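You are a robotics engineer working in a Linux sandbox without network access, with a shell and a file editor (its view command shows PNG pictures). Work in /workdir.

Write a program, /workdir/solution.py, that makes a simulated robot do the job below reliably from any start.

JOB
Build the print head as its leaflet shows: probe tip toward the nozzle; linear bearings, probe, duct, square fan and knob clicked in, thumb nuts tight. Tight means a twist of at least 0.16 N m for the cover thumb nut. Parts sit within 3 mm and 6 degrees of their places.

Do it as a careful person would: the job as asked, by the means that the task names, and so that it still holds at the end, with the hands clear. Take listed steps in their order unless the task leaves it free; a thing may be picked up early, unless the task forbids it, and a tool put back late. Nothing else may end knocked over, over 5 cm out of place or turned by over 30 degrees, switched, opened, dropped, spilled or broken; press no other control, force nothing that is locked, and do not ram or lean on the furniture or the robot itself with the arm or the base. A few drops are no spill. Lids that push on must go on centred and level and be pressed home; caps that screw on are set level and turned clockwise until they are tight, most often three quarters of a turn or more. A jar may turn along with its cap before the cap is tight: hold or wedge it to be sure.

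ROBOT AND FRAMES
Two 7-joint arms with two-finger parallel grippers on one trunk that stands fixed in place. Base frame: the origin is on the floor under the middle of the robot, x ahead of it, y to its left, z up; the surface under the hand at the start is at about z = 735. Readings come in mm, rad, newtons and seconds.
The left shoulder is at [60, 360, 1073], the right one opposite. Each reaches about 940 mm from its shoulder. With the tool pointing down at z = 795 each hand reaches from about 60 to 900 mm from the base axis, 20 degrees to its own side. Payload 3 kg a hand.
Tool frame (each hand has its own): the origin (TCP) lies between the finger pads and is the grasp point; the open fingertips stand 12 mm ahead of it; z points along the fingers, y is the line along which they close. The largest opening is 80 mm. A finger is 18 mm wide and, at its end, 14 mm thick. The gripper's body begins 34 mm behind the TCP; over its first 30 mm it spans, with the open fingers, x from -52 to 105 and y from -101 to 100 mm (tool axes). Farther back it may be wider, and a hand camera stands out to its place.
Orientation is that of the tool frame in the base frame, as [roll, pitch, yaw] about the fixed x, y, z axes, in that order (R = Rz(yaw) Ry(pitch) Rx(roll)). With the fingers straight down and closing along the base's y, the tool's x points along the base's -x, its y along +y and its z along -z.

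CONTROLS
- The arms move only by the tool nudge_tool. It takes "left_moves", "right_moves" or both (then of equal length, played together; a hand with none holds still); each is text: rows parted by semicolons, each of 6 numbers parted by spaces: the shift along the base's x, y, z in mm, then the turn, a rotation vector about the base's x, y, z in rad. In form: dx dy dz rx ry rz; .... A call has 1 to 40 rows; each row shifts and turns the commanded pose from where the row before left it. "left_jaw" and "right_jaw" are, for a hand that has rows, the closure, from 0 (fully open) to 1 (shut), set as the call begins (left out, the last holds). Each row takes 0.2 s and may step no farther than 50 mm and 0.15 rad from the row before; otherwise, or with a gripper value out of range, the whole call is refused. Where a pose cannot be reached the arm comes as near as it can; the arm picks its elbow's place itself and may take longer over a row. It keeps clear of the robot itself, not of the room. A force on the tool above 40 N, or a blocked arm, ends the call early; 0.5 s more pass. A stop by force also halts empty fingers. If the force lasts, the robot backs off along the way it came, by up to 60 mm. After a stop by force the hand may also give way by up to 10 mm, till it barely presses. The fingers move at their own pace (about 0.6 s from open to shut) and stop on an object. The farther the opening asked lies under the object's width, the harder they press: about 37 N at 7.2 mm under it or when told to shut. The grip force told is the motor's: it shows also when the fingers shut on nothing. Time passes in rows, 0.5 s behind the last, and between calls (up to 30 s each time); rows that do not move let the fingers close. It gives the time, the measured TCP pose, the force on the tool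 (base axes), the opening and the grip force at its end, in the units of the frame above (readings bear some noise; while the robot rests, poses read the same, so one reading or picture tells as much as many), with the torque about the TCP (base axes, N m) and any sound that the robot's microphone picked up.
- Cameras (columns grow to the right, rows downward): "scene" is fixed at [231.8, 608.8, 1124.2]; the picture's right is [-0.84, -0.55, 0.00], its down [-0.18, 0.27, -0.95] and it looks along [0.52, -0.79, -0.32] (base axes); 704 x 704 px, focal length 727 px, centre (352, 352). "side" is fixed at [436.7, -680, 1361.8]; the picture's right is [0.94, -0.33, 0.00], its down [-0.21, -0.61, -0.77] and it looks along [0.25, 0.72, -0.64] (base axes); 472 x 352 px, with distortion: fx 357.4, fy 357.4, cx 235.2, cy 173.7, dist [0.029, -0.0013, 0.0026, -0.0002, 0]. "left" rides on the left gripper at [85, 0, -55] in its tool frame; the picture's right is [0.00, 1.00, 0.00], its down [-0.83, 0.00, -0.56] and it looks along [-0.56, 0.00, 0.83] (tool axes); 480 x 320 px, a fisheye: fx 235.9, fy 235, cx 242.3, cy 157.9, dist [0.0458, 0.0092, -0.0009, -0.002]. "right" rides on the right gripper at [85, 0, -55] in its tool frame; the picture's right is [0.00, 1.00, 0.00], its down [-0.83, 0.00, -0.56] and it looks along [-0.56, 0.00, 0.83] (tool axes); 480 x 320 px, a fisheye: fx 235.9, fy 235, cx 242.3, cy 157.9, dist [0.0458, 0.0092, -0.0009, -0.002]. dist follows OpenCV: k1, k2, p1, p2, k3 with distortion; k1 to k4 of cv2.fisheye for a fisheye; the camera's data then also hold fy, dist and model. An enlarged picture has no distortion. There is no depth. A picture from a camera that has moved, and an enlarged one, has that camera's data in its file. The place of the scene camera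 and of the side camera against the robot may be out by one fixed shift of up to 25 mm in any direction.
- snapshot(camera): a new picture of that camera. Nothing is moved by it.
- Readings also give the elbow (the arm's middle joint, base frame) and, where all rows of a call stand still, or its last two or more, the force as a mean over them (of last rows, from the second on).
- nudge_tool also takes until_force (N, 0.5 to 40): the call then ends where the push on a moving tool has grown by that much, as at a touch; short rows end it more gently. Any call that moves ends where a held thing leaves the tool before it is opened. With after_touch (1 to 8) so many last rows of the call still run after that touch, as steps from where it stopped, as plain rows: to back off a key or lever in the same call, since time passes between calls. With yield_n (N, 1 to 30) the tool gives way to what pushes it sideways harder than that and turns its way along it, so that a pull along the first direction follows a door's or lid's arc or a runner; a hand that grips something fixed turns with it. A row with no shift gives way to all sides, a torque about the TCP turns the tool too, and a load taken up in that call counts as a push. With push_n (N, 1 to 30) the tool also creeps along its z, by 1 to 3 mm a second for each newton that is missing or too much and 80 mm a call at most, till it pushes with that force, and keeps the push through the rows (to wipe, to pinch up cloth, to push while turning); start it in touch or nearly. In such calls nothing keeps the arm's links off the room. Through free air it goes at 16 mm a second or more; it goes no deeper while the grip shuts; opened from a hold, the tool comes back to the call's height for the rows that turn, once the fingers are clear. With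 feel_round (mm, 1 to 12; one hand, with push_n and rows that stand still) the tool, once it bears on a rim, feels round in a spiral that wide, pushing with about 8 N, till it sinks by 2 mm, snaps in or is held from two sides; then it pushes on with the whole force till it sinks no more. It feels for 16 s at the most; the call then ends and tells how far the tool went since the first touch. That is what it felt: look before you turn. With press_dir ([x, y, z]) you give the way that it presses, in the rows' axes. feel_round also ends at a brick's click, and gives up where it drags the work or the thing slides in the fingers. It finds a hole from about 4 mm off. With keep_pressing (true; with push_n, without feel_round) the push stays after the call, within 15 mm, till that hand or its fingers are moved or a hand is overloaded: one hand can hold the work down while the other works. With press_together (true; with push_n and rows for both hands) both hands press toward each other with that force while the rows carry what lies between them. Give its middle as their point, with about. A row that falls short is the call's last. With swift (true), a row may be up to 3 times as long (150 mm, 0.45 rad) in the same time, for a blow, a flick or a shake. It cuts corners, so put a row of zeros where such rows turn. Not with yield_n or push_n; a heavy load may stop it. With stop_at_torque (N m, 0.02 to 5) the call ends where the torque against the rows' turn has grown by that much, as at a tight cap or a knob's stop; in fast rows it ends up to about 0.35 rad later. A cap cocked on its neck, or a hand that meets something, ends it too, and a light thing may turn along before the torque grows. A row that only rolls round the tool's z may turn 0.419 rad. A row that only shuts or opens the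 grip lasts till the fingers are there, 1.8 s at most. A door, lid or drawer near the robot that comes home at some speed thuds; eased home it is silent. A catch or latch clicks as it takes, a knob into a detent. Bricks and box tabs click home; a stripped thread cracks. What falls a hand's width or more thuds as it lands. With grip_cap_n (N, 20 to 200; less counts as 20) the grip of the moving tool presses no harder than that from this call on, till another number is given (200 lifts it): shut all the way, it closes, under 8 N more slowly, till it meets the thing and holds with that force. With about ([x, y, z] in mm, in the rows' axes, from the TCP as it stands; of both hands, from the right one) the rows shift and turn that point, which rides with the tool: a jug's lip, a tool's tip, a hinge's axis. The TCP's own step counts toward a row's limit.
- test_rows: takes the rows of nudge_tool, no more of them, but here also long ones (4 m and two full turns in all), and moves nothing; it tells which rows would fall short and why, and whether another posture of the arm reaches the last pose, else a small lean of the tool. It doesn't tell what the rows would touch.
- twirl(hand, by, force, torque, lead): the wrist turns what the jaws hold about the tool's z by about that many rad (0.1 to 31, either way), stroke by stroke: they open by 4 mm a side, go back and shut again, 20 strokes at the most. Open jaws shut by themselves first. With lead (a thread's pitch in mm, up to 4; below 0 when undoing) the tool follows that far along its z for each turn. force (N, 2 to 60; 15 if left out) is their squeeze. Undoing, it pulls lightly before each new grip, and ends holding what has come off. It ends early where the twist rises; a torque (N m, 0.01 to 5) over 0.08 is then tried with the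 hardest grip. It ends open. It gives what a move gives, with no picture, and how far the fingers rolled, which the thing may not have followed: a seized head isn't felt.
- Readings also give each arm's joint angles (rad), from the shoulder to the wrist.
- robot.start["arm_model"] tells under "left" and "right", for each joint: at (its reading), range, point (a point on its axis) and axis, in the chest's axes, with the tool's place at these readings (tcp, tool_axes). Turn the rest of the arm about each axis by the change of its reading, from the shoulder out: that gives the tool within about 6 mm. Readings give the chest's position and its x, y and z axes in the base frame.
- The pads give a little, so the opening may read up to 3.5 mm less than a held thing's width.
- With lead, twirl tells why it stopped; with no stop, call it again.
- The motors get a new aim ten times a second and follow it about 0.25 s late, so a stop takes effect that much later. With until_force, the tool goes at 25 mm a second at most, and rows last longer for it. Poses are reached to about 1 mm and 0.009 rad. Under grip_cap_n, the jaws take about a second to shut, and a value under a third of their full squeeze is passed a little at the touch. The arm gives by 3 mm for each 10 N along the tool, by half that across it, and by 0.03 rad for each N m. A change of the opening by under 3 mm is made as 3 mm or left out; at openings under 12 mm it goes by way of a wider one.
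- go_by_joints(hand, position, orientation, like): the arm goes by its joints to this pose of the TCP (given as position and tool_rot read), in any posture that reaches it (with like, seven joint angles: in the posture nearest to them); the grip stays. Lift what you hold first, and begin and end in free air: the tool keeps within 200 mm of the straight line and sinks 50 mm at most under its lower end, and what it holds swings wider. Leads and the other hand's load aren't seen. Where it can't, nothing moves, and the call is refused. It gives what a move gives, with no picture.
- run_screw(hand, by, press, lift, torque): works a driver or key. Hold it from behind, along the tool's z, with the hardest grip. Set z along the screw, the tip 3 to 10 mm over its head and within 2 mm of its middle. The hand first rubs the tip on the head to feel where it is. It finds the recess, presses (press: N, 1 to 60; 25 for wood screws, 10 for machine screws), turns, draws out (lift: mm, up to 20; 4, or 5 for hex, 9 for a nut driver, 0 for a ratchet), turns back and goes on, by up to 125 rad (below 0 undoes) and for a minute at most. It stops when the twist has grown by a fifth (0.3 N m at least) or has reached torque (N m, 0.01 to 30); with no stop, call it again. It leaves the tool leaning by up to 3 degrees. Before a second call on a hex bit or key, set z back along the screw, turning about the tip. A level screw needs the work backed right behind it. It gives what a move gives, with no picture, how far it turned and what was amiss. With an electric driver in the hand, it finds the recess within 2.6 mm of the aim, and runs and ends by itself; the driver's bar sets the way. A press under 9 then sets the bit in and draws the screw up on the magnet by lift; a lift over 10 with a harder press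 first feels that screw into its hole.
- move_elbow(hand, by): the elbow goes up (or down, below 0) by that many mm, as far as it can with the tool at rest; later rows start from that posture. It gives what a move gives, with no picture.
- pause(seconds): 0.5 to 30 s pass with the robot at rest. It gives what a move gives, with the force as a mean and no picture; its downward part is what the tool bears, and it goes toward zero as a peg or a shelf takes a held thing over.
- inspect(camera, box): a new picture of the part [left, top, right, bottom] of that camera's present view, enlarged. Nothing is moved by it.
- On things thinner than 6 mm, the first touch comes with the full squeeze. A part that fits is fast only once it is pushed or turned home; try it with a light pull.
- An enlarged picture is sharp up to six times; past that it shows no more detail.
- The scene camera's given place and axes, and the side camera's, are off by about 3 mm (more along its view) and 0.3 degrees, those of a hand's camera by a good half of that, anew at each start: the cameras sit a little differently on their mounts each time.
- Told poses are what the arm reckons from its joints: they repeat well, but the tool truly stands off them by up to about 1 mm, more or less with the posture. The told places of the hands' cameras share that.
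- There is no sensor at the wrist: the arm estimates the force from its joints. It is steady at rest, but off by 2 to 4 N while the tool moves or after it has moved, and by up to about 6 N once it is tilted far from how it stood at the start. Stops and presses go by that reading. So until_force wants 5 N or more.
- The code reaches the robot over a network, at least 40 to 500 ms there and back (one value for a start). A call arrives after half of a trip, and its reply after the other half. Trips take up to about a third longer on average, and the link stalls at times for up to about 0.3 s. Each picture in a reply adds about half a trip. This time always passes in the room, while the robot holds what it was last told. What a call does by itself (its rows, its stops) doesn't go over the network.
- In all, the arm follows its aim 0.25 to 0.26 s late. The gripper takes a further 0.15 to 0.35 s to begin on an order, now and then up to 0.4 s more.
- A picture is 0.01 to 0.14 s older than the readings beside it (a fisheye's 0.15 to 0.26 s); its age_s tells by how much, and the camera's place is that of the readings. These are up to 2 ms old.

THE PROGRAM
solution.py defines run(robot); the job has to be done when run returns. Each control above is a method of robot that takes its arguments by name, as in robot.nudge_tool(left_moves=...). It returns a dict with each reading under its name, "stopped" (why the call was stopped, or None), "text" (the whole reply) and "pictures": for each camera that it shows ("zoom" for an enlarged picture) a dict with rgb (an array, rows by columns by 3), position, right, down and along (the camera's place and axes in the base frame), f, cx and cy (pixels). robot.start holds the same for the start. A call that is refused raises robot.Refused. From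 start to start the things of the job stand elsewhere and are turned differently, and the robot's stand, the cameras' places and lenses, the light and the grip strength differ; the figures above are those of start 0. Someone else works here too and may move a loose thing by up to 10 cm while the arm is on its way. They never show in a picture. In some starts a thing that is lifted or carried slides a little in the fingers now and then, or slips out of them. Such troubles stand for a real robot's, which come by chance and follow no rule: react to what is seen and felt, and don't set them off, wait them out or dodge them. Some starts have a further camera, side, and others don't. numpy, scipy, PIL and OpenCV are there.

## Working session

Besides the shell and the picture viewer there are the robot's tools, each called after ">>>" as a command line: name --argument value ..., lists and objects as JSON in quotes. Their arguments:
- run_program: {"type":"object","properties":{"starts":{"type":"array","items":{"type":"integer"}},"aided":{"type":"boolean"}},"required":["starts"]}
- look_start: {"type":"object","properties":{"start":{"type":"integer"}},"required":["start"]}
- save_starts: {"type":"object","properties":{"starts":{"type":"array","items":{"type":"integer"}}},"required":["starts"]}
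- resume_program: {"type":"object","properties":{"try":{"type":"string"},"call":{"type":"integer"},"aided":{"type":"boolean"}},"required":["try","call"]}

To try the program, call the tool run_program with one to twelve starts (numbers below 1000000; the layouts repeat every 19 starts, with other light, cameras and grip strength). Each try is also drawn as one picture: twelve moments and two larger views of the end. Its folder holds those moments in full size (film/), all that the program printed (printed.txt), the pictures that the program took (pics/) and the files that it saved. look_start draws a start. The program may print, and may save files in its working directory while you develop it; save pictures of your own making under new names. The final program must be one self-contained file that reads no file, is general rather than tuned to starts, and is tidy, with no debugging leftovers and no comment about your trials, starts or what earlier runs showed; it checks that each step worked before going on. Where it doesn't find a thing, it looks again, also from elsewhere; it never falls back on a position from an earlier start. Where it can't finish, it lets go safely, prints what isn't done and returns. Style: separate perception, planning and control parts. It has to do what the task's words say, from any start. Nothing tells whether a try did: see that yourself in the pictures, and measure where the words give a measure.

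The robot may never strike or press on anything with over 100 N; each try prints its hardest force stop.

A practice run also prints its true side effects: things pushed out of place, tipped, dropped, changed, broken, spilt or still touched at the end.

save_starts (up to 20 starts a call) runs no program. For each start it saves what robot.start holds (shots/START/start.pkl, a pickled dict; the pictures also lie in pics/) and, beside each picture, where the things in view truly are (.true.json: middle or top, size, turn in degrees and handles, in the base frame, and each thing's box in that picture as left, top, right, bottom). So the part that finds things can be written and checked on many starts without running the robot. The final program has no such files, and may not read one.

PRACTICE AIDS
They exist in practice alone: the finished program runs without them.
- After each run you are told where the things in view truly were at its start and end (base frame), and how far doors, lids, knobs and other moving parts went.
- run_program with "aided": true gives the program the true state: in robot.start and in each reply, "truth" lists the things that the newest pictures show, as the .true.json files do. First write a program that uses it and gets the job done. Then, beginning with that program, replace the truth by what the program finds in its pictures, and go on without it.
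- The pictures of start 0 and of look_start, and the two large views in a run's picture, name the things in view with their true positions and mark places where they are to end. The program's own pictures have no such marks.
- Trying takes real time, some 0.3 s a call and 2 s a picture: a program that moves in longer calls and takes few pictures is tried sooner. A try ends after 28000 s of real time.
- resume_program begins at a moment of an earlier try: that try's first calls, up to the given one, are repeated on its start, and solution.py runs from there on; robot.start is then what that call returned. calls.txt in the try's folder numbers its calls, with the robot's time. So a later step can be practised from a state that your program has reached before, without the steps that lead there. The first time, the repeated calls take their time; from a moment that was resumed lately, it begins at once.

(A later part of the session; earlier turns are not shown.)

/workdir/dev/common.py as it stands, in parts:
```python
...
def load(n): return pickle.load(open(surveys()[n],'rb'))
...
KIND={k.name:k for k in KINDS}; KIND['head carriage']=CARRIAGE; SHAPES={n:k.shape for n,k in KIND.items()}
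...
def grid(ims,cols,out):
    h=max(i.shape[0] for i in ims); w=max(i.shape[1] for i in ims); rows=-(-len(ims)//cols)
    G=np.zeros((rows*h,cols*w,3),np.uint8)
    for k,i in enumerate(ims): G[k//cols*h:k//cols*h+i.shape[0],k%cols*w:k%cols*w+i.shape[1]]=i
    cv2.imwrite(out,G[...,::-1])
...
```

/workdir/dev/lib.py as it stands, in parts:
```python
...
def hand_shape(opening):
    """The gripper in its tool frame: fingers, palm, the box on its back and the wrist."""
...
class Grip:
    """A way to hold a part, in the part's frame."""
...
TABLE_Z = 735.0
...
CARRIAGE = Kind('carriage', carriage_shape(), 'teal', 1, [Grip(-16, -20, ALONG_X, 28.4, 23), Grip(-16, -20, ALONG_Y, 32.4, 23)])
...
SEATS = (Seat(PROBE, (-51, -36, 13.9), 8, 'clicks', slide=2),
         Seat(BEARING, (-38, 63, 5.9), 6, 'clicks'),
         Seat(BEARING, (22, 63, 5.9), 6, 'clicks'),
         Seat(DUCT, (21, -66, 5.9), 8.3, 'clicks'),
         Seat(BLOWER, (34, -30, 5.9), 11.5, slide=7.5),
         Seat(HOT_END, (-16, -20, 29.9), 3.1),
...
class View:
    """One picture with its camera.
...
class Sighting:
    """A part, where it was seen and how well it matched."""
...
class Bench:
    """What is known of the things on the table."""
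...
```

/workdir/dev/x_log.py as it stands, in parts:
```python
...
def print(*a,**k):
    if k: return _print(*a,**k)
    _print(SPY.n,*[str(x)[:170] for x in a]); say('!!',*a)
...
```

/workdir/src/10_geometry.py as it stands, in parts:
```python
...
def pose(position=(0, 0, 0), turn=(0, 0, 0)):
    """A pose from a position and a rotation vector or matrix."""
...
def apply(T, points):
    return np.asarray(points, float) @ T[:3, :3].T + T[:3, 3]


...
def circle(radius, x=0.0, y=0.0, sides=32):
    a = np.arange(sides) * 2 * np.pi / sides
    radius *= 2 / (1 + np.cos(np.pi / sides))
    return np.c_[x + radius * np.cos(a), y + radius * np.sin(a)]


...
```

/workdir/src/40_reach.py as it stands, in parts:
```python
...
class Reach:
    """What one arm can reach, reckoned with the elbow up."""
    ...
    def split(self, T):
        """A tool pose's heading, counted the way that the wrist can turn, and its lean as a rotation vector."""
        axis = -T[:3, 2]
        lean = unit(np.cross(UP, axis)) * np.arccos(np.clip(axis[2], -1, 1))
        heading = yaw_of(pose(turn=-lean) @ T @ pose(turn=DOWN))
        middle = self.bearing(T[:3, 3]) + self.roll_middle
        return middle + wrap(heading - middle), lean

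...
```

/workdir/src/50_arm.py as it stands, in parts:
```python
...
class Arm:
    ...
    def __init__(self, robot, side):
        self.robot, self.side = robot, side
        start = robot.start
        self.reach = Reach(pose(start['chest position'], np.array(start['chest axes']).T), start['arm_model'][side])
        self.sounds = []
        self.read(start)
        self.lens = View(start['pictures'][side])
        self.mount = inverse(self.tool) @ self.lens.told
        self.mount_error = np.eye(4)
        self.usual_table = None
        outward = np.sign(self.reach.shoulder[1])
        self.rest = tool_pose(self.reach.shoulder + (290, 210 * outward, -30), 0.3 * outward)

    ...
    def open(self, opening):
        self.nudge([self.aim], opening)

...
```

```bash
cd /workdir && cat src/55_hands.py dev/x_log.py
```

```text
TILE_SPACING = np.array([170.0, 200.0, 0.0])
CALIBRATION_VIEWS = ((0.1, 0.0), (0.65, 1.0), (0.7, -0.5), (0.5, -2.0))     # slant and swing


class Scout:
    """Moves the arms over the table, one at a time, and keeps what is known of it up to date."""

    def __init__(self, robot):
        self.robot = robot
        self.arms = {side: Arm(robot, side) for side in ('left', 'right')}
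        self.arm = self.arms['left']
        self.bench = Bench()
        self.planner = Planner({side: arm.reach for side, arm in self.arms.items()}, self.bench)
        self.surveys = 0

    def use(self, side):
        """Makes one arm the working one, with the other out of its way."""
        for arm in self.arms.values():
            if arm.side != side:
                self.park(arm)
        self.arm = self.arms[side]

    def use_nearest(self, point):
        self.use(min(self.arms.values(), key=lambda arm: np.linalg.norm(arm.reach.shoulder - point) - 60 * (arm is self.arm)).side)

    def park(self, arm):
        if not arm.is_at(arm.rest):
            self.arm = arm
            arm.rise(TABLE_Z + 130 - arm.aim[2, 3], 45)
            self.travel(arm.rest, FULL_OPENING)

    def travel(self, goal, opening=None, load=None, but=None):
        arm = self.arm
        arm.go(*self.planner.way(arm.side, arm.aim, goal, opening or arm.opening, load, but), opening=opening)

    def look_from_above(self, point, radius, distance=380, slant=0.3, swing=0.0, blockers=()):
        arm = self.arm
        for farther in (0, 40, 80, 120):
            goal = arm.reach.vantage(arm.mount, point, distance + farther, slant, swing * arm.reach.roll_sense)
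            if hand_clearance(goal, arm.opening, self.bench.clutter) > 15:
                break
        self.travel(goal)
        return arm.look(point, radius, blockers)

    def carriage_places(self):
        """Where to look for the carriage: where it last was, where teal showed at the start, then all over."""
        if self.bench.carriage is not None:
            yield self.bench.carriage[:3, 3]
        views = [View(picture) for picture in self.robot.start['pictures'].values()]
        seen = sorted((spot for view in views for spot in spots(view, CARRIAGE)), key=lambda spot: np.hypot(*spot[:2]))
        yield from [spot for spot in seen if spot[0] > 250 and np.hypot(*spot[:2]) < 900][:3]
        yield from (np.array([x, y, TABLE_Z]) for x in (420, 660) for y in (0, 260, -260))

    def find_carriage(self):
        head = self.bench.head()
        for place in self.carriage_places():
            for radius in (210, 140):
                found = sight_carriage(self.look_from_above(place, radius), head, place)
                place = found.pose[:3, 3]
                if found.score > 0.5:
                    self.bench.carriage = found.pose
                    return
                if found.score == 0:
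                    break
        raise Trouble('the carriage was not found')

    def calibrate(self, side):
        """Finds how an arm's camera truly sits."""
        self.use(side)
        self.find_carriage()
        arm, middle = self.arm, self.bench.carriage[:3, 3] + 15 * UP
        views = [self.look_from_above(middle, 105, 270, slant, swing) for slant, swing in CALIBRATION_VIEWS]
        pads = arm.look(arm.tool[:3, 3], 58)
        pads.blockers = []
        error, carriage = calibrate(views, self.bench.carriage, pads, arm.tool, arm.opening)
        for view in views:
            view.camera = view.told @ error
        if min(score(view, CARRIAGE.shape, carriage) for view in views) < 0.45:
            raise Trouble('the views of the carriage do not agree')
        arm.mount_error, arm.usual_table, self.bench.carriage = error, views[0].table_colour, carriage

    def survey(self, kinds=KINDS):
        """Looks over the table round the carriage, from other places each time."""
        first = not len(self.bench.ground)
        self.surveys += 1
        rows, columns = (3, 4) if self.surveys % 2 else (4, 5)
        middle = self.bench.carriage[:3, 3] - (40, 0, 0)
        wide = []
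        for k, column in enumerate(np.arange(columns) - (columns - 1) / 2):
            for row in (np.arange(rows) - (rows - 1) / 2) * (-1) ** k:
                place = middle + TILE_SPACING * (row, column, 0)
                self.use_nearest(place)
                view = self.look_from_above(place, 135, slant=0.4 if first else 0.25)
                self.bench.note([found for kind in kinds for found in sightings(view, kind)])
                if first:
                    wide.append(self.arm.snapshot())
        if first:
            self.bench.note_clutter(clutter_in(wide, self.bench.carriage[:3, 3]))

    def seek(self, kind, place, radius=140):
        """Looks for a part round the place where it last was."""
        place = np.array([*place[:2], TABLE_Z])
        self.bench.note(sightings(self.look_from_above(place, radius, slant=0.2, blockers=self.bench.built()), kind))

    def confirm(self, part):
        """Takes a second look at a part that has been seen only once, and so may be a mere picture of one."""
        self.use_nearest(part.middle)
        view = self.look_from_above(part.middle, part.kind.shape.radius + 50, slant=0.1)
        self.bench.loose.remove(part)
        again = sight(view, part.kind, apply(part.pose, cue_of(part.kind)[0]))
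        if again.score > LIKELY and np.linalg.norm(again.middle - part.middle) < 5:
            again.views = 2
            self.bench.note([again])
        else:
            self.bench.note([found for found in sightings(view, part.kind) if found.score > part.score])

    def locate(self, kind):
        """A loose part of this kind, seen from two sides."""
        for search_again in (False, True, True):
            if search_again:
                self.survey({seat.kind for seat in SEATS if seat not in self.bench.seated})
            for _ in range(6):
                parts = self.bench.candidates(kind)
                if not parts:
                    break
                if parts[0].views > 1:
                    return parts[0]
                self.confirm(parts[0])
        raise Trouble(f'no {kind.name} was found')




import pickle,time,sys,traceback,io
np.set_printoptions(precision=1,suppress=True,linewidth=200)
LOG=[]; SPY=None; FLOG=open('log.txt','w')
NAMES={'bed probe':'probe','linear bearing':'bearing','air duct':'duct','round blower':'blower','extruder motor':'motor','extruder cover':'cover','cover thumb nut':'thumb nut','feed knob':'knob','head carriage':'carriage'}
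KIND={k.name:k for k in KINDS+(CARRIAGE,)}
_print=print
def say(*a): _print(SPY.n,*a,file=FLOG,flush=True)
def print(*a,**k):
    if k: return _print(*a,**k)
    _print(SPY.n,*[str(x)[:170] for x in a]); say('!!',*a)
def true_pose(e):
    k=KIND[NAMES.get(e['name'],e['name'])]
    return k,level_pose(*e['centre'],np.radians(e['yaw']))@pose(-k.shape.middle)
class Spy:
    def __init__(s,r): s.r=r; s.start=r.start; s.Refused=r.Refused; s.n=0; s.f=open('calls2.txt','w')
    def __getattr__(s,name):
        def call(**k):
            try: o=getattr(s.r,name)(**k)
            finally: s.n+=1
            for p in (o.get('pictures') or {}).values(): p['n']=s.n
            side='left' if 'left_moves' in k or k.get('hand')=='left' else 'right'
            if f'{side}_position' in o:
                kk={a[-7:]:(b.count(';')+1 if 'moves' in a else round(float(b),2) if isinstance(b,float) else b) for a,b in k.items()}
                extra=[l for l in o['text'].split('\n') if not l.startswith(('left_','right_','time_s','chest')) and 'joints allow' not in l]
                print(s.n,'t%.0f'%o['time_s'],name[:5],side[0],kk,o[side+'_position'],'F',o[side+'_force'],'Mz',o[side+'_moment'][2],'w',o[side+'_grip_width'],o[side+'_gripper_force'],'q',np.array(o[side+'_joint angles'])[[0,1,2,6]],'|',' '.join(extra).replace(': the force on the tool changed by as much as was asked; the commanded pose now lies on the row\'s line, as far along as the tool got','')[:400],file=s.f,flush=True)
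            else: print(s.n,name,k.get('camera'),file=s.f,flush=True)
            return o
        return call
_vinit=View.__init__
def _init(self,picture,*a,**k):
    _vinit(self,picture,*a,**k); self.meta={q:v for q,v in picture.items() if q!='rgb'}
View.__init__=_init
def d6(A,B):
    D=inverse(A)@B; return '%s%s'%(D[:3,3],np.degrees(turn_between(np.eye(4),D)))
def plain(x):
    if isinstance(x,View): return dict(view=x.meta,err=inverse(x.told)@x.camera,told=x.told,blockers=plain(x.blockers),usual=x.usual_table)
    if isinstance(x,Shape): return ('shape',next((q.name for q in KIND.values() if q.shape is x),None) or int(round(2*abs(x.corners[:,1][x.corners[:,2]>11]).min())))
    if isinstance(x,Kind): return ('kind',x.name)
    if isinstance(x,Grip): return ('grip',vars(x))
    if isinstance(x,Seat): return ('seat',SEATS.index(x))
    if isinstance(x,Sighting): return ('sighting',x.kind.name,x.pose.copy(),x.score,x.views)
    if isinstance(x,Bench): return ('bench',x.carriage,plain(x.seated),plain(x.loose),x.clutter,x.ground)
    if isinstance(x,(list,tuple)): return [plain(y) for y in x]
    return x
DEPTH=[0]
def record(name,tell):
    f=globals()[name]
    def g(*a):
        if DEPTH[0]: return f(*a)
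        args=plain(a); DEPTH[0]+=1
        try: r=f(*a); t=tell(r,*a)
        finally: DEPTH[0]-=1
        LOG.append((SPY.n,name,args,plain(r)))
        if t: say(name,t)
        return r
    globals()[name]=g
record('sightings',lambda r,v,k:None)
record('sight',lambda r,v,k,*a:'%s %.2f %s'%(k.name,r.score,r.middle))
record('sight_carriage',lambda r,*a:'%.2f %s'%(r.score,r.pose[:3,3]))
record('calibrate',lambda r,*a:'%s %s'%(d6(np.eye(4),r[0]),r[1][:3,3]))
record('fit_lying',lambda r,vs,k,T,*a:'%s %.2f'%(d6(T,r),score(vs[-1],k.shape,r)))
record('fit_carriage',lambda r,vs,T,*a:'%s %.2f'%(d6(T,r),score(vs[-1],CARRIAGE.shape,r)))
record('fit_held',lambda r,v,k,g,tool,held,*a:'%s %.2f'%(d6(np.eye(4),r[0]@inverse(held)),r[1]))
record('fit_seated',lambda r,vs,k,T,*a:'%s %.2f'%(d6(T,r.pose),r.score))
record('clutter_in',lambda r,*a:len(r))
def trace(name,tell,after=None):
    f=getattr(Builder,name)
    def g(self,*a):
        say('>',name,tell(self,*a)); r=f(self,*a)
        if after: say('<',name,after(self,r))
        return r
    setattr(Builder,name,g)
def _mount(b,seat):
    LOG.append((SPY.n,'mount',plain([seat,b.bench]),{s:(a.mount_error,a.usual_table,a.aim,a.mount) for s,a in b.arms.items()}))
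    pickle.dump(LOG,open('log.pkl','wb')); return '======== '+seat.kind.name
trace('mount',_mount)
trace('take',lambda b,p,c:'%s %s %.2f v%d %s g%d f%d lean %.2f play %d cost %.1f'%(p.kind.name,p.middle,p.score,p.views,c.side,p.kind.grips.index(c.hold.grip),c.hold.flipped,c.hold.lean,c.take.play,c.cost),lambda b,r:b.arm.opening)
trace('lay_down',lambda b,T,s:T[:3,3]); trace('press',lambda b,s:'',lambda b,r:b.arm.sounds)
trace('feel_twist',lambda b,p:'',lambda b,r:'%.2f'%r); trace('screw',lambda b,s:'',lambda b,r:r)
_lower=Arm.lower
def _lw(self,goal,force,*a):
    r=_lower(self,goal,force,*a); say('lower',force,r,(self.tool-goal)[:3,3],self.sounds); return r
Arm.lower=_lw
_run=run
def run(robot):
    global SPY
    SPY=Spy(robot); t0=time.time()
    try: _run(SPY)
    except Exception: traceback.print_exc(file=sys.stdout)
    pickle.dump(LOG,open('log.pkl','wb')); _print('real %.0f cpu %.0f'%(time.time()-t0,time.process_time()))
```

```bash
cd /workdir && cat src/60_build.py
```

```text
CLEAR_HEIGHT = 78.0     # over the table, at which a part passes over all of the carriage
CLICK_FORCE = 32.0
TIGHT_TWIST = 0.16      # N m
POKES = [(0.0, 0.0), (0.0, 0.0), *circle(1.1, sides=4), *circle(1.7, sides=8)[1::2]]


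@dataclass
class Load:
    """The part in the hand."""
    part: Sighting
    hold: Hold
    held: np.ndarray    # its pose in the tool's frame


class Builder(Scout):
    """Takes the parts, puts them on the carriage and checks each."""

    def __init__(self, robot):
        super().__init__(robot)
        self.load = None
        self.delivered = False      # whether the present step's part has been let go at its seat
        self.doubts = []

    def build(self):
        for side in self.arms:
            self.persist(self.calibrate, side)
        self.persist(self.survey)
        for seat in SEATS:
            self.planner.failed.clear()
            self.delivered = False
            self.persist(self.mount, seat, tries=8)
            self.bench.seated.append(seat)

    def persist(self, step, *arguments, tries=3):
        for left in reversed(range(tries)):
            try:
                return step(*arguments)
            except (Trouble, self.robot.Refused) as trouble:
                if not left:
                    raise Trouble(trouble) from None
                print(f'Trying again: {trouble}')
            with suppress(Trouble, self.robot.Refused):
                self.recover()

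    def recover(self):
        """Lifts the hand clear, and looks for its part if that has slipped out."""
        arm = self.arm
        lost = self.load if not arm.is_holding else None
        if lost:
            self.load = None
        if not self.load:
            arm.open(arm.opening + 6)
        arm.rise(max(10, TABLE_Z + 120 - arm.aim[2, 3]))
        arm.unwind()
        if lost and lost.part.kind is CARRIAGE:
            self.find_carriage()
        elif lost:
            arm.open(FULL_OPENING)
            self.seek(lost.part.kind, arm.tool[:3, 3])

    def finish(self):
        """Lays down what is still held and clears the hands away."""
        for step in (self.recover, self.lay_aside) if self.load else ():
            with suppress(Trouble, self.robot.Refused):
                step()
        for arm in sorted(self.arms.values(), key=lambda arm: arm is not self.arm):
            with suppress(Trouble):
                self.persist(self.park, arm)

    # ----- taking, carrying and laying down

    def take(self, part, carry):
        self.use(carry.side)
        self.planner.failed.append((carry.side, carry.hold))
        arm, kind, grip = self.arm, part.kind, carry.hold.grip
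        to_tool = carry.take.twin @ carry.hold.tool
        self.travel(arm.reach.overlook(arm.mount, part.pose @ to_tool, part.middle), FULL_OPENING)
        high = arm.look(part.middle, kind.shape.radius + 18)
        seen = sight(high, kind, apply(part.pose, cue_of(kind)[0]))
        self.follow(part, seen.pose, seen.score)

        tool = part.pose @ to_tool
        hover = shifted(tool, (TABLE_Z + kind.shape.high[2] + 20 - tool[2, 3]) * UP)
        arm.go(shifted(hover, max(10, TABLE_Z + 85 - hover[2, 3]) * UP), opening=grip.width + TAKE_PLAYS[0])
        if arm.lower(hover, 12, 5):
            raise Trouble(f'something is in the way over the {kind.name}')
        low = arm.look(part.middle, kind.shape.radius + 8)
        T = fit_lying([high, low], kind, part.pose, 0.6, 0.05 if kind.axis else 1.0)
        self.follow(part, T, score(low, kind.shape, T))

        tool = part.pose @ to_tool
        if carry.take.play != TAKE_PLAYS[0]:
            arm.open(grip.width + carry.take.play)
        arm.lower(tool, 10, 4)
        if arm.tool[2, 3] > tool[2, 3] + 3.5:
            raise Trouble(f'the fingers met something at the {kind.name}')
        arm.open(0)
        if abs(arm.opening - (grip.width - 0.9)) > 2.2:
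            raise Trouble(f'the fingers did not close on the {kind.name} as they should')
        held = inverse(carry.hold.tool)
        miss = (inverse(arm.tool) @ tool)[:3, 3]
        self.load = Load(part, carry.hold, shifted(held, miss * (1, 0, 1)))
        if part in self.bench.loose:
            self.bench.loose.remove(part)
        arm.rise(20)

    def follow(self, part, T, merit):
        """Takes a fresh pose for a part. If the part has gone or moved much, it has to be planned for anew."""
        T, before = part.kind.like(T, part.pose), part.pose
        if merit > LIKELY - 0.07:
            part.pose = T
            if gap_between(T, before) < 6 and angle_between(T, before) < 0.15:
                return
        elif part.kind is not CARRIAGE:
            self.bench.loose.remove(part)
            self.arm.rise(TABLE_Z + 100 - self.arm.aim[2, 3])
            self.arm.open(FULL_OPENING)
            self.seek(part.kind, part.middle)
        if part.kind is CARRIAGE:
            self.find_carriage()
        raise Trouble(f'the {part.kind.name} is not where it was seen')

    def carry_to(self, goal):
        load = self.load
        self.travel(goal, load=apply(load.held, load.part.kind.shape.corners), but=load.part)
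        self.check_load()

    def check_load(self):
        """Looks how the part sits in the fingers."""
        arm, load = self.arm, self.load
        kind = load.part.kind
        if not arm.is_holding:
            raise Trouble(f'the {kind.name} slipped out of the fingers')
        if kind is not CARRIAGE:
            view = arm.look(apply(arm.tool @ load.held, kind.shape.middle), kind.shape.radius + 9)
            load.held, _ = fit_held(view, kind, load.hold.grip, arm.tool, load.held)

    def lay_down(self, target, stance):
        arm, load = self.arm, self.load
        self.carry_to(shifted(target @ stance.twin @ inverse(load.held), 25 * UP))
        tool = target @ stance.twin @ inverse(load.held)
        arm.go(shifted(tool, 22 * UP))
        arm.lower(shifted(tool, -4 * UP), 8, 2)
        if arm.tool[2, 3] > tool[2, 3] + 6:
            self.bench.clutter = np.r_[self.bench.clutter, target[None, :3, 3]]
            raise Trouble(f'there is no room to lay the {load.part.kind.name} down')
        arm.open(load.hold.grip.width + stance.play)
        self.load = None
        if load.part.kind is CARRIAGE:
            self.bench.carriage = target
        else:
            self.bench.loose.append(Sighting(load.part.kind, target, 1.0, views=2))
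        arm.rise(load.part.kind.shape.high[2] + 20)

    def lay_aside(self):
        """Lays the held part on a free place."""
        _, target, carry = self.planner.relay(self.load.part, {(self.arm.side, self.load.hold): Stance(np.eye(4), 0, 0)})
        if carry:
            self.lay_down(target, carry.put)
        else:
            self.lay_down(self.load.part.kind.like(self.load.part.pose, self.arm.tool @ self.load.held), Stance(np.eye(4), PUT_PLAY, 0))

    def shift(self, part, target, carry):
        """Moves a thing to another place on the table."""
        if carry is None:
            raise Trouble(f'there is no way to move the {part.kind.name}')
        self.take(part, carry)
        self.lay_down(target, carry.put)

    def bring_near(self):
        """Brings the carriage to where both arms reach all of it."""
        target = self.planner.handy_pose()
        if target is None:
            return
        for part in self.planner.in_the_way(target):
            keep_off = apply(target, outer_points(CARRIAGE.shape))
            self.shift(part, *self.planner.relay(part, self.planner.takes(part), keep_off=keep_off)[1:])
        carriage = Sighting(CARRIAGE, self.bench.carriage)
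        self.shift(carriage, target, self.planner.carry_to_table(carriage, target))

    # ----- mounting

    def mount(self, seat):
        if not self.delivered:
            if self.load and self.load.part.kind is not seat.kind:
                self.lay_aside()
            if not self.load:
                self.fetch(seat)
            self.insert(seat)
        self.fasten(seat)

    def fetch(self, seat):
        """Takes up the part for a seat, by way of a free place if no one hold serves at both ends."""
        planner = self.planner
        if not self.bench.seated and planner.stretch(self.bench.carriage[:3, 3]) > 0.2:
            self.bring_near()
        part = self.locate(seat.kind)
        carry = planner.carry_to_seat(part, seat)
        if carry is None or carry.cost > 4:
            cost, target, first_leg = planner.relay(part, planner.takes(part), seat)
            if carry is None or cost + 1.5 < carry.cost:
                self.shift(part, target, first_leg)
                part = self.bench.loose[-1]
                carry = planner.carry_to_seat(part, seat)
        if carry is None:
            raise Trouble(f'no arm can bring the {seat.kind.name} to its seat')
        self.take(part, carry)

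    def view_seat(self, seat, radius):
        """A picture of the carriage round a seat, past the held part."""
        arm = self.arm
        middle = (apply(self.bench.carriage, seat.place) + seat.entry * UP + arm.tool[:3, 3]) / 2
        return arm.look(middle, radius, self.bench.mounted() + [(seat.kind.shape, arm.tool @ self.load.held)])

    def follow_carriage(self, views, reaches=(4, 3, 2, 1.4, 1.0, 0.7, 0.5)):
        T = fit_carriage(views, self.bench.carriage, reaches)
        if score(views[-1], CARRIAGE.shape, T) < 0.5:
            self.arm.rise(TABLE_Z + 130 - self.arm.aim[2, 3])
            self.find_carriage()
            raise Trouble('the carriage was not where it had been')
        self.bench.carriage = T

    def insert(self, seat):
        """Lowers the held part into its seat, feeling round if it will not go in, and lets go."""
        arm, load = self.arm, self.load
        stance = self.planner.puts(load.part, seat).get((arm.side, load.hold))
        if stance is None:
            self.lay_aside()
            raise Trouble(f'the {seat.kind.name} has to be held another way')

        def tool_at(height, offset=(0, 0)):
            return self.bench.carriage @ shifted(seat.pose, (*offset, height)) @ stance.twin @ inverse(load.held)

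        self.carry_to(tool_at(max(seat.entry + 35, CLEAR_HEIGHT - seat.place[2])))
        views = [self.view_seat(seat, 75)]
        self.follow_carriage(views)
        for offset in POKES:
            if hand_clearance(tool_at(seat.slide + 2), arm.opening, self.bench.obstacles()) < -0.5:
                break
            arm.go(tool_at(seat.entry + 5), step=20)
            self.follow_carriage(views + [self.view_seat(seat, 60)], (2, 1.4, 1.0, 0.7, 0.5))
            self.check_load()
            views = []
            arm.sounds.clear()
            arm.settle(tool_at(seat.entry + 2.5, offset))
            arm.lower(tool_at(seat.slide or -6, offset), 12)
            depth = (tool_at(seat.entry) - arm.tool)[2, 3]
            if depth > min(3, seat.entry / 2) or self.heard_click or not arm.is_holding:
                if seat.fixing == 'clicks' and not seat.slide and not self.heard_click and arm.is_holding:
                    arm.lower(shifted(arm.aim, -14 * UP), CLICK_FORCE, 1)
                arm.open(load.hold.grip.width + PUT_PLAY)
                self.load, self.delivered = None, True
                return
            arm.rise(5)
        arm.rise(TABLE_Z + 120 - arm.aim[2, 3])
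        self.lay_aside()
        raise Trouble(f'the {seat.kind.name} did not go in as it was held')

    @property
    def heard_click(self):
        return any('snap' in sound or 'click' in sound for sound in self.arm.sounds)

    def fasten(self, seat):
        """Checks a part that has been let go at its seat, and presses or screws it home."""
        tight = seat.fixing == 'screws' and self.screw(seat)
        for presses in range(3):
            height = self.height_in_seat(seat)
            if height < 1.8 and (seat.fixing != 'clicks' or self.heard_click or presses == 2):
                break
            if presses == 2 or seat.fixing == 'screws':
                raise Trouble(f'the {seat.kind.name} stands {height:.1f} mm over its seat')
            self.press(seat)
        if seat.fixing == 'clicks' and not self.heard_click:
            self.doubts.append(f'the {seat.kind.name} is in place, but no click was heard')
        if seat.fixing == 'screws' and not tight:
            self.doubts.append(f'a {seat.kind.name} is down, but its twist was not felt to reach {TIGHT_TWIST} N m')

    def height_in_seat(self, seat):
        """How far the part still stands over its seat. It is in trouble if it is not there at all."""
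        arm, bench = self.arm, self.bench
        arm.rise(TABLE_Z + max(CLEAR_HEIGHT + 12, seat.place[2] + seat.entry + 55) - arm.aim[2, 3])
        arm.open(FULL_OPENING)
        view = arm.look(apply(bench.carriage, seat.place), 70, bench.mounted() + [(seat.kind.shape, bench.carriage @ seat.pose)])
        self.follow_carriage([view])
        view.blockers[-1] = (CARRIAGE.shape, bench.carriage)
        target = bench.carriage @ seat.pose
        part = fit_seated([view], seat.kind, target)
        error = inverse(target) @ part.pose
        if part.score < LIKELY - 0.07 or np.hypot(*error[:2, 3]) > 2.6 or abs(yaw_of(error)) > 0.09:
            self.delivered = False
            self.seek(seat.kind, target[:3, 3])
            raise Trouble(f'the {seat.kind.name} is not in its seat')
        return error[2, 3]

    def press(self, seat):
        """Presses on the middle of a part with shut fingers."""
        arm, target = self.arm, self.bench.carriage @ seat.pose
        points = apply(target, outer_points(seat.kind.shape))
        top = np.append(target[:2, 3], round_about(points, target[:3, 3], 9)[:, 2].max(initial=0))
        goal, cost = self.planner.upright_at(arm.side, top, arm.heading, np.r_[self.bench.obstacles(), points])
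        if cost == np.inf:
            raise Trouble(f'there is no room to press the {seat.kind.name} home')
        arm.go(shifted(goal, (arm.aim - goal)[2, 3] * UP), shifted(goal, (seat.entry + 4) * UP), opening=0, step=20)
        arm.lower(shifted(goal, -15 * UP), CLICK_FORCE if seat.fixing == 'clicks' else 10, 1)

    # ----- screwing

    def screw(self, seat):
        """Runs a nut down and tightens it, bearing on it so that the carriage stays put. Tells whether it felt tight."""
        arm = self.arm
        point = apply(self.bench.carriage, seat.place) + 18.5 * UP
        wide = NUT.grips[0].width + 10
        first, last = self.planner.stroke(arm.side, point, wide)
        if first - last < 1.2:
            raise Trouble('there is no room to turn the thumb nut')
        first, end = min(first, last + 0.6 + 1.5 * np.pi), last + 0.6
        arm.open(wide)
        upright = tool_pose(point, np.clip(arm.heading, last, first))
        arm.go(shifted(upright, max(0.0, (arm.aim - upright)[2, 3]) * UP), upright, step=8)
        idle, twists, turned = [], [], 0.0
        while turned < 75 and len(twists) < 6 and sum(twist > TIGHT_TWIST for twist in twists) < 2:
            arm.roll(point, min(first, max(arm.heading, end) + 0.6) if twists else first, 0.4)
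            idle.append(arm.twist)
            arm.open(0)
            if abs(arm.opening - NUT.grips[0].width) > 2.5:
                arm.open(wide)
                return False
            pressed = point - min(GIVE * 0.42 * arm.squeeze, 6) * UP
            while arm.heading > end + 0.05:
                start = arm.heading
                arm.roll(pressed, start, 1)
                limit = max(0.08, 0.15 - (arm.twist - np.mean(idle + [0.0])))
                stiff = twists or arm.roll(pressed, end, 0.2, stop_at_torque=limit)
                twist = self.feel_twist(pressed) - np.mean(idle + [0.0]) if stiff else 0
                turned += start - arm.heading
                if twist > 0.11:
                    twists.append(twist)
                    break
                twists = []
            arm.roll(point, arm.heading, 1, opening=wide)
        return max(twists, default=0) > TIGHT_TWIST

    def feel_twist(self, pressed):
        """Turns on by half a radian in small steps; gives the mean reading of the twist."""
        arm, readings = self.arm, []
        arm.roll(pressed, arm.heading, 1)
        for _ in range(5):
            arm.roll(pressed, arm.heading - 0.11, 1)
            readings.append(arm.twist)
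        return np.mean(readings)


def run(robot):
    builder = Builder(robot)
    try:
        builder.build()
    except Trouble as trouble:
        print(f'Gave up: {trouble}')
    builder.finish()
    missing = [seat.kind.name for seat in SEATS if seat not in builder.bench.seated]
    print('Not mounted: ' + ', '.join(missing) if missing else 'The print head is built.')
    for doubt in builder.doubts:
        print(f'In doubt: {doubt}')
```

```bash
cd /workdir && grep -v ' sight ' runs/022_start4/log.txt | cut -c1-150
```

```text
4 sight_carriage 0.93 [482.7  -4.8 735. ]
13 calibrate [1.9 1.  0.7][ 0.1  0.  -0.2] [484.3  -3.3 735.2]
17 sight_carriage 0.87 [487.8  -2.6 735. ]
26 calibrate [ 0.4 -1.8  5.2][0.2 0.1 0.2] [485.   -3.3 736. ]
64 clutter_in 10056
64 > mount ======== probe
64 > take probe [341.8 -83.6 741. ] 0.82 v3 left g1 f0 lean 0.30 play 14 cost 9.5
68 lower 12 False [-0.6 -0.5  1. ] []
69 fit_lying [0.  0.1 0.1][ 0.  -0.   0.5] 0.96
70 lower 10 False [-0.6 -0.   0.7] []
72 < take 43.2
74 fit_held [-0.5  0.1  0.4][ 0.2 -0.8  0.3] 1.00
75 fit_carriage [ 0.1 -0.6 -0.7][ 0.   0.  -0.1] 0.91
77 fit_carriage [ 0.4 -0.1 -0.2][0.  0.  0.1] 0.90
78 fit_held [ 0.4  0.1 -0.3][0.1 0.3 0.3] 1.00
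80 lower 12 False [-0.1 -0.5  1. ] []
84 fit_carriage [-0.2  0.1  0.3][0.  0.  0.1] 0.88
84 fit_seated [-0.2 -0.6 -0.7][-0.9 -0.2 -0.2] 0.96
84 > press 
86 lower 32.0 True [ 0.  -0.8 14.5] ['snap']
86 < press ['snap']
89 fit_carriage [ 0.3  0.2 -0.7][0.  0.  0.1] 0.89
89 fit_seated [ 0.1 -0.  -0.1][-0.7  0.1 -0.7] 0.98
89 > mount ======== bearing
89 > take bearing [ 298.5 -252.8  742.5] 0.89 v2 left g0 f0 lean 0.00 play 14 cost 11.4
93 lower 12 False [-0.2 -0.2  0.1] ['snap']
94 fit_lying [ 0.1 -0.8  0. ][ 0.  -0.  -0.5] 0.73
95 lower 10 False [ 0.3 -0.2  0.6] ['snap']
97 < take 22.9
99 fit_held [-0.3 -0.   0.9][ 0.2 -2.5  0.1] 0.97
100 fit_carriage [-0.2  0.2  0.2][0.  0.  0.1] 0.93
102 fit_carriage [ 0.3  0.1 -0.7][ 0.  0. -0.] 0.81
103 fit_held [0.  0.  0.1][ 0.1 -0.4 -0. ] 0.99
106 lower 12 True [ 0.2 -0.1  6. ] ['snap']
110 fit_carriage [-0.4  0.3  0.5][ 0.   0.  -0.2] 0.92
110 fit_seated [ 0.  -0.8 -1.3][ 0.8  0.1 -0.1] 0.99
110 > mount ======== bearing
110 > take bearing [302.4  30.2 742.5] 0.85 v2 right g0 f0 lean 0.00 play 14 cost 11.4
116 lower 12 False [ 0.1 -0.9  1.3] []
117 fit_lying [-0.  0. -0.][ 0.   0.  -0.2] 0.97
118 lower 10 False [ 0.2 -1.1  1.3] []
120 < take 23.2
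122 fit_held [ 0.1 -0.1 -0.4][-0.1  0.9 -0.2] 0.99
123 fit_carriage [0.1 2.2 1.4][0.  0.  0.1] 0.91
125 fit_carriage [-0.1  0.2 -0.3][ 0.   0.  -0.1] 0.61
126 fit_held [-0.  -0.1  0. ][-0.3  0.1  0. ] 0.96
130 lower 12 True [ 0.5 -0.1  6.1] ['snap']
134 fit_carriage [ 0.   0.4 -0.2][0.  0.  0.2] 0.92
134 fit_seated [ 0.1 -0.7 -1.4][ 0.7 -0.  -0.7] 0.98
134 > mount ======== duct
134 > take duct [ 445.1 -145.5  746.5] 0.92 v2 left g0 f0 lean 0.00 play 14 cost 11.3
140 lower 12 False [-0.1 -1.  -0.3] ['snap']
141 fit_lying [-0.5 -0.2 -0.9][-0.  -0.   0.1] 0.98
142 lower 10 False [-0.  -0.9  0.1] ['snap']
144 < take 37.6
146 fit_held [ 0.5  0.1 -0.6][ 0.1 -0.  -0.2] 0.96
147 fit_carriage [ 0.7 -0.4 -0.5][ 0.  0. -0.] 0.91
149 fit_carriage [-0.3 -0.2 -0.4][0. 0. 0.] 0.79
150 fit_held [ 0.1  0.  -0. ][0.1 0.3 0.2] 0.89
154 lower 12 True [ 0.3 -0.5  7.5] []
155 lower 32.0 True [ 0.2 -0.3 12.6] ['snap']
159 fit_carriage [ 0.8 -0.3  0.2][0.  0.  0.1] 0.89
159 fit_seated [-0.   0.5  0.6][-0.3  0.2 -0.3] 0.89
159 > mount ======== blower
159 > take blower [ 584.6 -193.9  742.4] 0.82 v4 right g0 f1 lean 0.15 play 14 cost 8.6
166 lower 12 False [0.6 0.3 0.3] ['snap']
167 fit_lying [-0.  0. -0.][-0.   0.  -0.1] 0.83
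168 lower 10 False [0.9 0.7 0.1] ['snap']
170 < take 50.6
172 fit_held [ 0.  -0.2  0.1][ 0.2 -0.2  0.2] 0.73
173 fit_carriage [0.1 0.7 0.7][0.  0.  0.2] 0.93
175 fit_carriage [-0.   0.2 -0. ][ 0.   0.  -0.1] 0.84
176 fit_held [-0.  0.  0.][ 0.1 -0.1  0.1] 0.74
179 lower 12 False [ 0.2 -0.   0.8] []
183 fit_carriage [ 0.2 -0.   0.2][0. 0. 0.] 0.87
183 fit_seated [-0.3  0.2 -1. ][0.4 0.3 0.2] 0.72
183 > mount ======== hot end
183 > take hot end [620.9  -8.2 743. ] 0.90 v2 left g0 f1 lean 0.00 play 14 cost 11.3
189 lower 12 False [-0.4 -1.3  0.5] ['snap']
190 fit_lying [ 0.1  0.3 -0.9][ 0.  -0.   0.2] 0.90
191 lower 10 False [-0.4 -0.5  0.7] ['snap']
193 < take 21.2
195 fit_held [ 0.5 -0.  -0.3][ 0.  -0.   0.1] 0.89
196 fit_carriage [-0.3 -1.1 -1.9][ 0.   0.  -0.5] 0.96
198 fit_carriage [0.1 0.1 0.9][0.  0.  0.4] 0.86
199 fit_held [ 0.2 -0.  -0.1][ 0.   0.1 -0.1] 0.87
203 lower 12 True [-0.1  0.   6.1] []
207 fit_carriage [-0.1  0.  -0.1][0.  0.  0.2] 0.87
207 fit_seated [ 0.  -0.5  0.8][-0.2  0.3 -0.2] 0.89
207 > mount ======== motor
207 > take motor [507.6 172.2 763.5] 1.00 v4 right g0 f0 lean -0.15 play 14 cost 10.3
213 lower 12 False [-0.6  0.   0.7] []
214 fit_lying [-0.2  0.1  0.6][-0. -0.  0.] 0.94
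215 lower 10 False [-0.   0.2  0.5] []
217 < take 4.6
219 fit_held [ 0.4 -0.1 -0.4][0.2 0.2 0.4] 0.92
220 fit_carriage [0.1 1.  1.1][ 0.   0.  -0.2] 0.88
222 fit_carriage [ 0.1 -0.1  0.3][ 0.  0. -0.] 0.84
223 fit_held [ 0.1 -0.1 -0.1][-0.2 -0.  -0.1] 0.70
227 lower 12 True [0.5 0.1 5.9] []
231 fit_carriage [-0.3  0.1 -0.3][0.  0.  0.1] 0.87
231 fit_seated [0.3 0.3 0.5][ 0.2  0.  -0.4] 0.92
231 > mount ======== extruder body
231 > take extruder body [516.  260.6 743.8] 0.93 v2 left g0 f0 lean -0.15 play 14 cost 8.2
237 lower 12 False [ 1.1 -0.9  0.9] []
238 fit_lying [-0.5  0.  -0. ][ 0. -0.  0.] 0.91
239 lower 10 False [ 1.8 -0.6  0.1] []
241 < take 37.0
243 fit_held [0.1 0.1 0.8][ 0.1 -0.2  0.1] 0.93
244 fit_carriage [ 0.3 -0.2 -1.1][ 0.   0.  -0.1] 0.93
246 fit_carriage [ 0.  -0.1 -0.1][0. 0. 0.] 0.92
247 fit_held [ 0.1 -0.  -0.1][ 0.2  0.2 -0. ] 0.94
250 lower 12 True [ 0.4 -0.1  5.9] []
254 fit_carriage [0.2 0.5 0.2][0. 0. 0.] 0.94
254 fit_seated [-0.3  0.2  0.2][-0.3  0.6 -0. ] 0.86
254 > mount ======== idler wheel
254 > take idler wheel [353.1  19.8 740. ] 0.95 v3 right g0 f0 lean 0.00 play 14 cost 10.7
260 lower 12 False [-0.5 -0.4 -0.9] []
261 fit_lying [ 0.1  0.  -0.4][ 0. -0. -0.] 0.98
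262 lower 10 False [ 0.1 -0.2 -0.8] []
264 < take 14.9
266 fit_held [ 0.1 -0.1 -0.1][ 0.  -0.1  0. ] 0.99
267 fit_carriage [0.4 0.4 0.1][0. 0. 0.] 0.91
269 fit_carriage [-0.  -0.1  0.2][0. 0. 0.] 0.84
270 fit_held [ 0.2  0.  -0.1][-0.   0.1  0. ] 0.99
274 lower 12 True [ 0.5 -0.1  5.3] []
278 fit_carriage [-0.2  0.2 -0.3][ 0.  0. -0.] 0.85
278 fit_seated [-0.1  0.1 -0.6][ 0.7 -0.1  0. ] 0.97
278 > mount ======== drive gear
278 > take drive gear [560.3 122.8 742. ] 0.95 v3 left g0 f0 lean 0.00 play 14 cost 8.1
284 lower 12 False [-0.7  0.7 -0.1] []
285 fit_lying [-0.2 -0.4 -1.3][-0.  0. -0.] 0.82
286 lower 10 False [-0.7  0.6 -0.3] []
288 < take 13.1
290 fit_held [ 1.2 -0.1 -0.9][0.1 0.4 0. ] 0.89
291 fit_carriage [ 0.1 -0.1  0.4][ 0.   0.  -0.1] 0.88
293 fit_carriage [-0.3 -0.4 -0.5][0.  0.  0.1] 0.90
294 fit_held [ 0.6  0.  -0.4][-0.  -0.2  0. ] 0.73
298 lower 12 True [-0.3  0.2  6.7] []
302 fit_carriage [ 0. -0. -0.][ 0.  0. -0.] 0.91
302 fit_seated [0.  0.  0.9][0.2 0.7 0. ] 0.57
302 > mount ======== cover
302 !! Trying again: there is no way to move the cover
304 > mount ======== cover
304 !! Trying again: there is no way to move the cover
306 > mount ======== cover
306 !! Trying again: there is no way to move the cover
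308 > mount ======== cover
308 !! Trying again: there is no way to move the cover
310 > mount ======== cover
310 !! Trying again: there is no way to move the cover
312 > mount ======== cover
312 !! Trying again: there is no way to move the cover
314 > mount ======== cover
314 !! Trying again: there is no way to move the cover
316 > mount ======== cover
316 !! Gave up: there is no way to move the cover
318 !! Not mounted: cover, thumb nut, thumb nut, knob, square fan
```

```bash
cd /workdir && cat dev/common.py; ls runs/022_start4 runs/022_start4/pics | head -30; cat dev/build.sh
```

```text
import os; os.environ['OMP_NUM_THREADS']='1'; os.environ['OPENBLAS_NUM_THREADS']='1'
import sys,glob,pickle,time
sys.path.insert(0,'/workdir/dev')
from lib import *
cv2.setNumThreads(1)
np.set_printoptions(precision=2,suppress=True,linewidth=200)
def surveys():
    fs=glob.glob('/workdir/runs/00[789]_start*/survey.pkl')
    return dict(sorted((int(f.split('start')[1].split('/')[0])%19,f) for f in fs))
def load(n): return pickle.load(open(surveys()[n],'rb'))
NAMES={'bed probe':'probe','linear bearing':'bearing','air duct':'duct','round blower':'blower','extruder motor':'motor','extruder cover':'cover','cover thumb nut':'thumb nut','feed knob':'knob'}
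KIND={k.name:k for k in KINDS}; KIND['head carriage']=CARRIAGE; SHAPES={n:k.shape for n,k in KIND.items()}
def true_pose(e):
    n=NAMES.get(e['name'],e['name']); sh=SHAPES[n]
    T=level_pose(*e['centre'],np.radians(e['yaw']))@pose(-sh.middle)
    return n,T
def draw(view,items,scale=1,img=None,gain=None):
    im=np.clip(view.image*(gain or min(3,120/view.table_colour.mean())),0,255).astype(np.uint8) if img is None else img
    im=cv2.resize(im,None,fx=scale,fy=scale,interpolation=cv2.INTER_CUBIC)
    for sh,T,*c in items:
        _,px,_=view.edges_of(sh,T)
        for p in ((px+0.5)*scale-0.5).round().astype(int): im[p[1],p[0]]=c[0] if c else (255,0,255)
    return im
def grid(ims,cols,out):
    h=max(i.shape[0] for i in ims); w=max(i.shape[1] for i in ims); rows=-(-len(ims)//cols)
    G=np.zeros((rows*h,cols*w,3),np.uint8)
    for k,i in enumerate(ims): G[k//cols*h:k//cols*h+i.shape[0],k%cols*w:k%cols*w+i.shape[1]]=i
    cv2.imwrite(out,G[...,::-1])
def label(im,t,y=14):
    im=np.ascontiguousarray(im); cv2.putText(im,t,(3,y),0,0.45,(0,0,0),3); cv2.putText(im,t,(3,y),0,0.45,(255,255,0),1); return im
KIND['carriage']=CARRIAGE
def logged(run): return pickle.load(open(glob.glob('/workdir/runs/%s*/log.pkl'%run)[0],'rb'))
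def mkview(d,err=None):
    v=View(d['pic'],d['err'] if err is None else err,[(KIND[n].shape if isinstance(n,str) else hand_shape(n),T) for n,T in d['blockers']],d.get('told')); return v
def d6(A,B):
    D=inverse(A)@B; return '%s %s'%(D[:3,3],np.degrees(turn_between(np.eye(4),D)).round(1))
def bold(view,items,z=2):
    im=draw(view,[],z)
    for i,(sh,T) in enumerate(items):
        for p in ((view.edges_of(sh,T)[1]+0.5)*z-0.5).round().astype(int): im[p[1]:p[1]+2,p[0]:p[0]+2]=[(255,0,255),(255,255,0)][min(i,1)]
    return im
runs/022_start4:
calls.txt
calls2.txt
film
film.png
log.pkl
log.txt
pics
printed.txt
solution.py

runs/022_start4/pics:
000_left.json
000_left.png
000_right.json
000_right.png
000_scene.json
000_scene.png
000_side.json
000_side.png
005_zoom.json
005_zoom.png
007_zoom.json
007_zoom.png
010_zoom.json
010_zoom.png
012_zoom.json
012_zoom.png
015_zoom.json
015_zoom.png
#!/bin/bash
# usage: build.sh [extra dev files...]   (no args = clean final program)
cd /workdir; cat src/*.py "$@" > solution.py; python3 -m py_compile solution.py && cat src/*.py > dev/lib.py
```

```bash
cd /workdir && cat > dev/replay.py <<'EOF'
from common import *
import json
class Run:
    def __init__(s,name):
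        s.dir=glob.glob('/workdir/runs/%s'%name)[0]; s.log=pickle.load(open(s.dir+'/log.pkl','rb')); s.cache={}
        s.start=int(s.dir.split('start')[1])
    def rgb(s,n):
        fs=glob.glob(s.dir+'/pics/%03d_*.png'%(n+1)); return cv2.imread(fs[0])[...,::-1]
    def un(s,x):
        if isinstance(x,dict) and 'view' in x:
            p=dict(x['view']); p['rgb']=s.rgb(p['n']); v=View(p,x['err'],s.un(x['blockers']),x['told'],x['usual']); v.n=p['n']; return v
        if isinstance(x,tuple) and len(x) and isinstance(x[0],str):
            t=x[0]
            if t=='shape': return KIND[x[1]].shape if isinstance(x[1],str) else hand_shape(x[1])
            if t=='kind': return KIND.get(x[1])
            if t=='grip': return Grip(**x[1])
            if t=='seat': return SEATS[x[1]]
            if t=='sighting': return Sighting(KIND.get(x[1]),*x[2:])
            if t=='bench': return Bench(x[1],s.un(x[2]),s.un(x[3]),*x[4:])
        if isinstance(x,list): return [s.un(y) for y in x]
        return x
    def find(s,name,lo=0,hi=10**9): return [e for e in s.log if e[1]==name and lo<=e[0]<=hi]
    def get(s,name,n,k=0):
        e=s.find(name,n,n)[k]; return s.un(e[2]),s.un(e[3])
    def reaches(s):
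        st=pickle.load(open('/workdir/shots/%d/start.pkl'%(s.start%19),'rb'))
        return {side:Reach(pose(st['chest position'],np.array(st['chest axes']).T),st['arm_model'][side]) for side in ('left','right')}
def plan_map(bench,z=0.6):
    im=np.full((int(1000*z),int(1300*z),3),255,np.uint8)
    px=lambda p:np.c_[(650-p[:,1])*z,(1100-p[:,0])*z].round().astype(int)
    c=bench.clutter[np.argsort(bench.clutter[:,2])]
    for p,h in zip(px(c),c[:,2]-TABLE_Z):
        cv2.circle(im,tuple(map(int,p)),2,tuple(int(v) for v in cv2.applyColorMap(np.uint8([[min(255,max(h,0))]]),cv2.COLORMAP_JET)[0,0,::-1]),-1)
    for name,sh,T in [('',CARRIAGE.shape,bench.carriage)]+[(p.kind.name[:4]+'%d'%p.views,p.kind.shape,p.pose) for p in bench.loose]:
        q=px(apply(T,sh.corners)); cv2.polylines(im,[cv2.convexHull(q.astype(np.int32))],True,(0,0,0),1); cv2.putText(im,name,tuple(map(int,q.max(0))),0,0.35,(0,0,0),1)
    return im
EOF
cat > dev/t12.py <<'EOF'
from replay import *
ims=[]
for n in (4,14,0):
    r=Run('022_start%d'%n); e=r.find('mount')[0]; seat,b=r.un(e[2]); print(len(b.clutter),len(b.loose)); ims.append(plan_map(b))
    print(sorted(os.listdir(r.dir+'/pics'))[20:60:2], [v['view']['n'] for v in r.find('clutter_in')[0][2][0]])
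grid(ims,2,'/workdir/pics/a.png')
EOF
cd dev && python3 t12.py
```

```text
8490 45
['021_zoom.json', '024_zoom.json', '026_zoom.json', '029_zoom.json', '031_zoom.json', '032_zoom.json', '035_zoom.json', '036_right.json', '038_zoom.json', '039_right.json', '042_zoom.json', '043_right.json', '046_zoom.json', '047_right.json', '050_zoom.json', '051_right.json', '054_zoom.json', '055_right.json', '060_zoom.json', '061_left.json'] [29, 32, 35, 38, 41, 44, 49, 52, 55, 58, 61, 64]
9257 60
['020_zoom.json', '023_zoom.json', '025_zoom.json', '028_zoom.json', '030_zoom.json', '031_zoom.json', '034_zoom.json', '035_right.json', '037_zoom.json', '038_right.json', '041_zoom.json', '042_right.json', '044_zoom.json', '045_right.json', '048_zoom.json', '049_right.json', '052_zoom.json', '053_right.json', '058_zoom.json', '059_left.json'] [29, 32, 35, 38, 41, 44, 49, 52, 55, 58, 61, 64]
13343 84
['021_zoom.json', '024_zoom.json', '026_zoom.json', '029_zoom.json', '031_zoom.json', '032_zoom.json', '035_zoom.json', '036_right.json', '038_zoom.json', '039_right.json', '042_zoom.json', '043_right.json', '045_zoom.json', '046_right.json', '049_zoom.json', '050_right.json', '052_zoom.json', '053_right.json', '056_zoom.json', '057_right.json'] [29, 32, 35, 38, 41, 44, 47, 50, 53, 58, 61, 64]
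```

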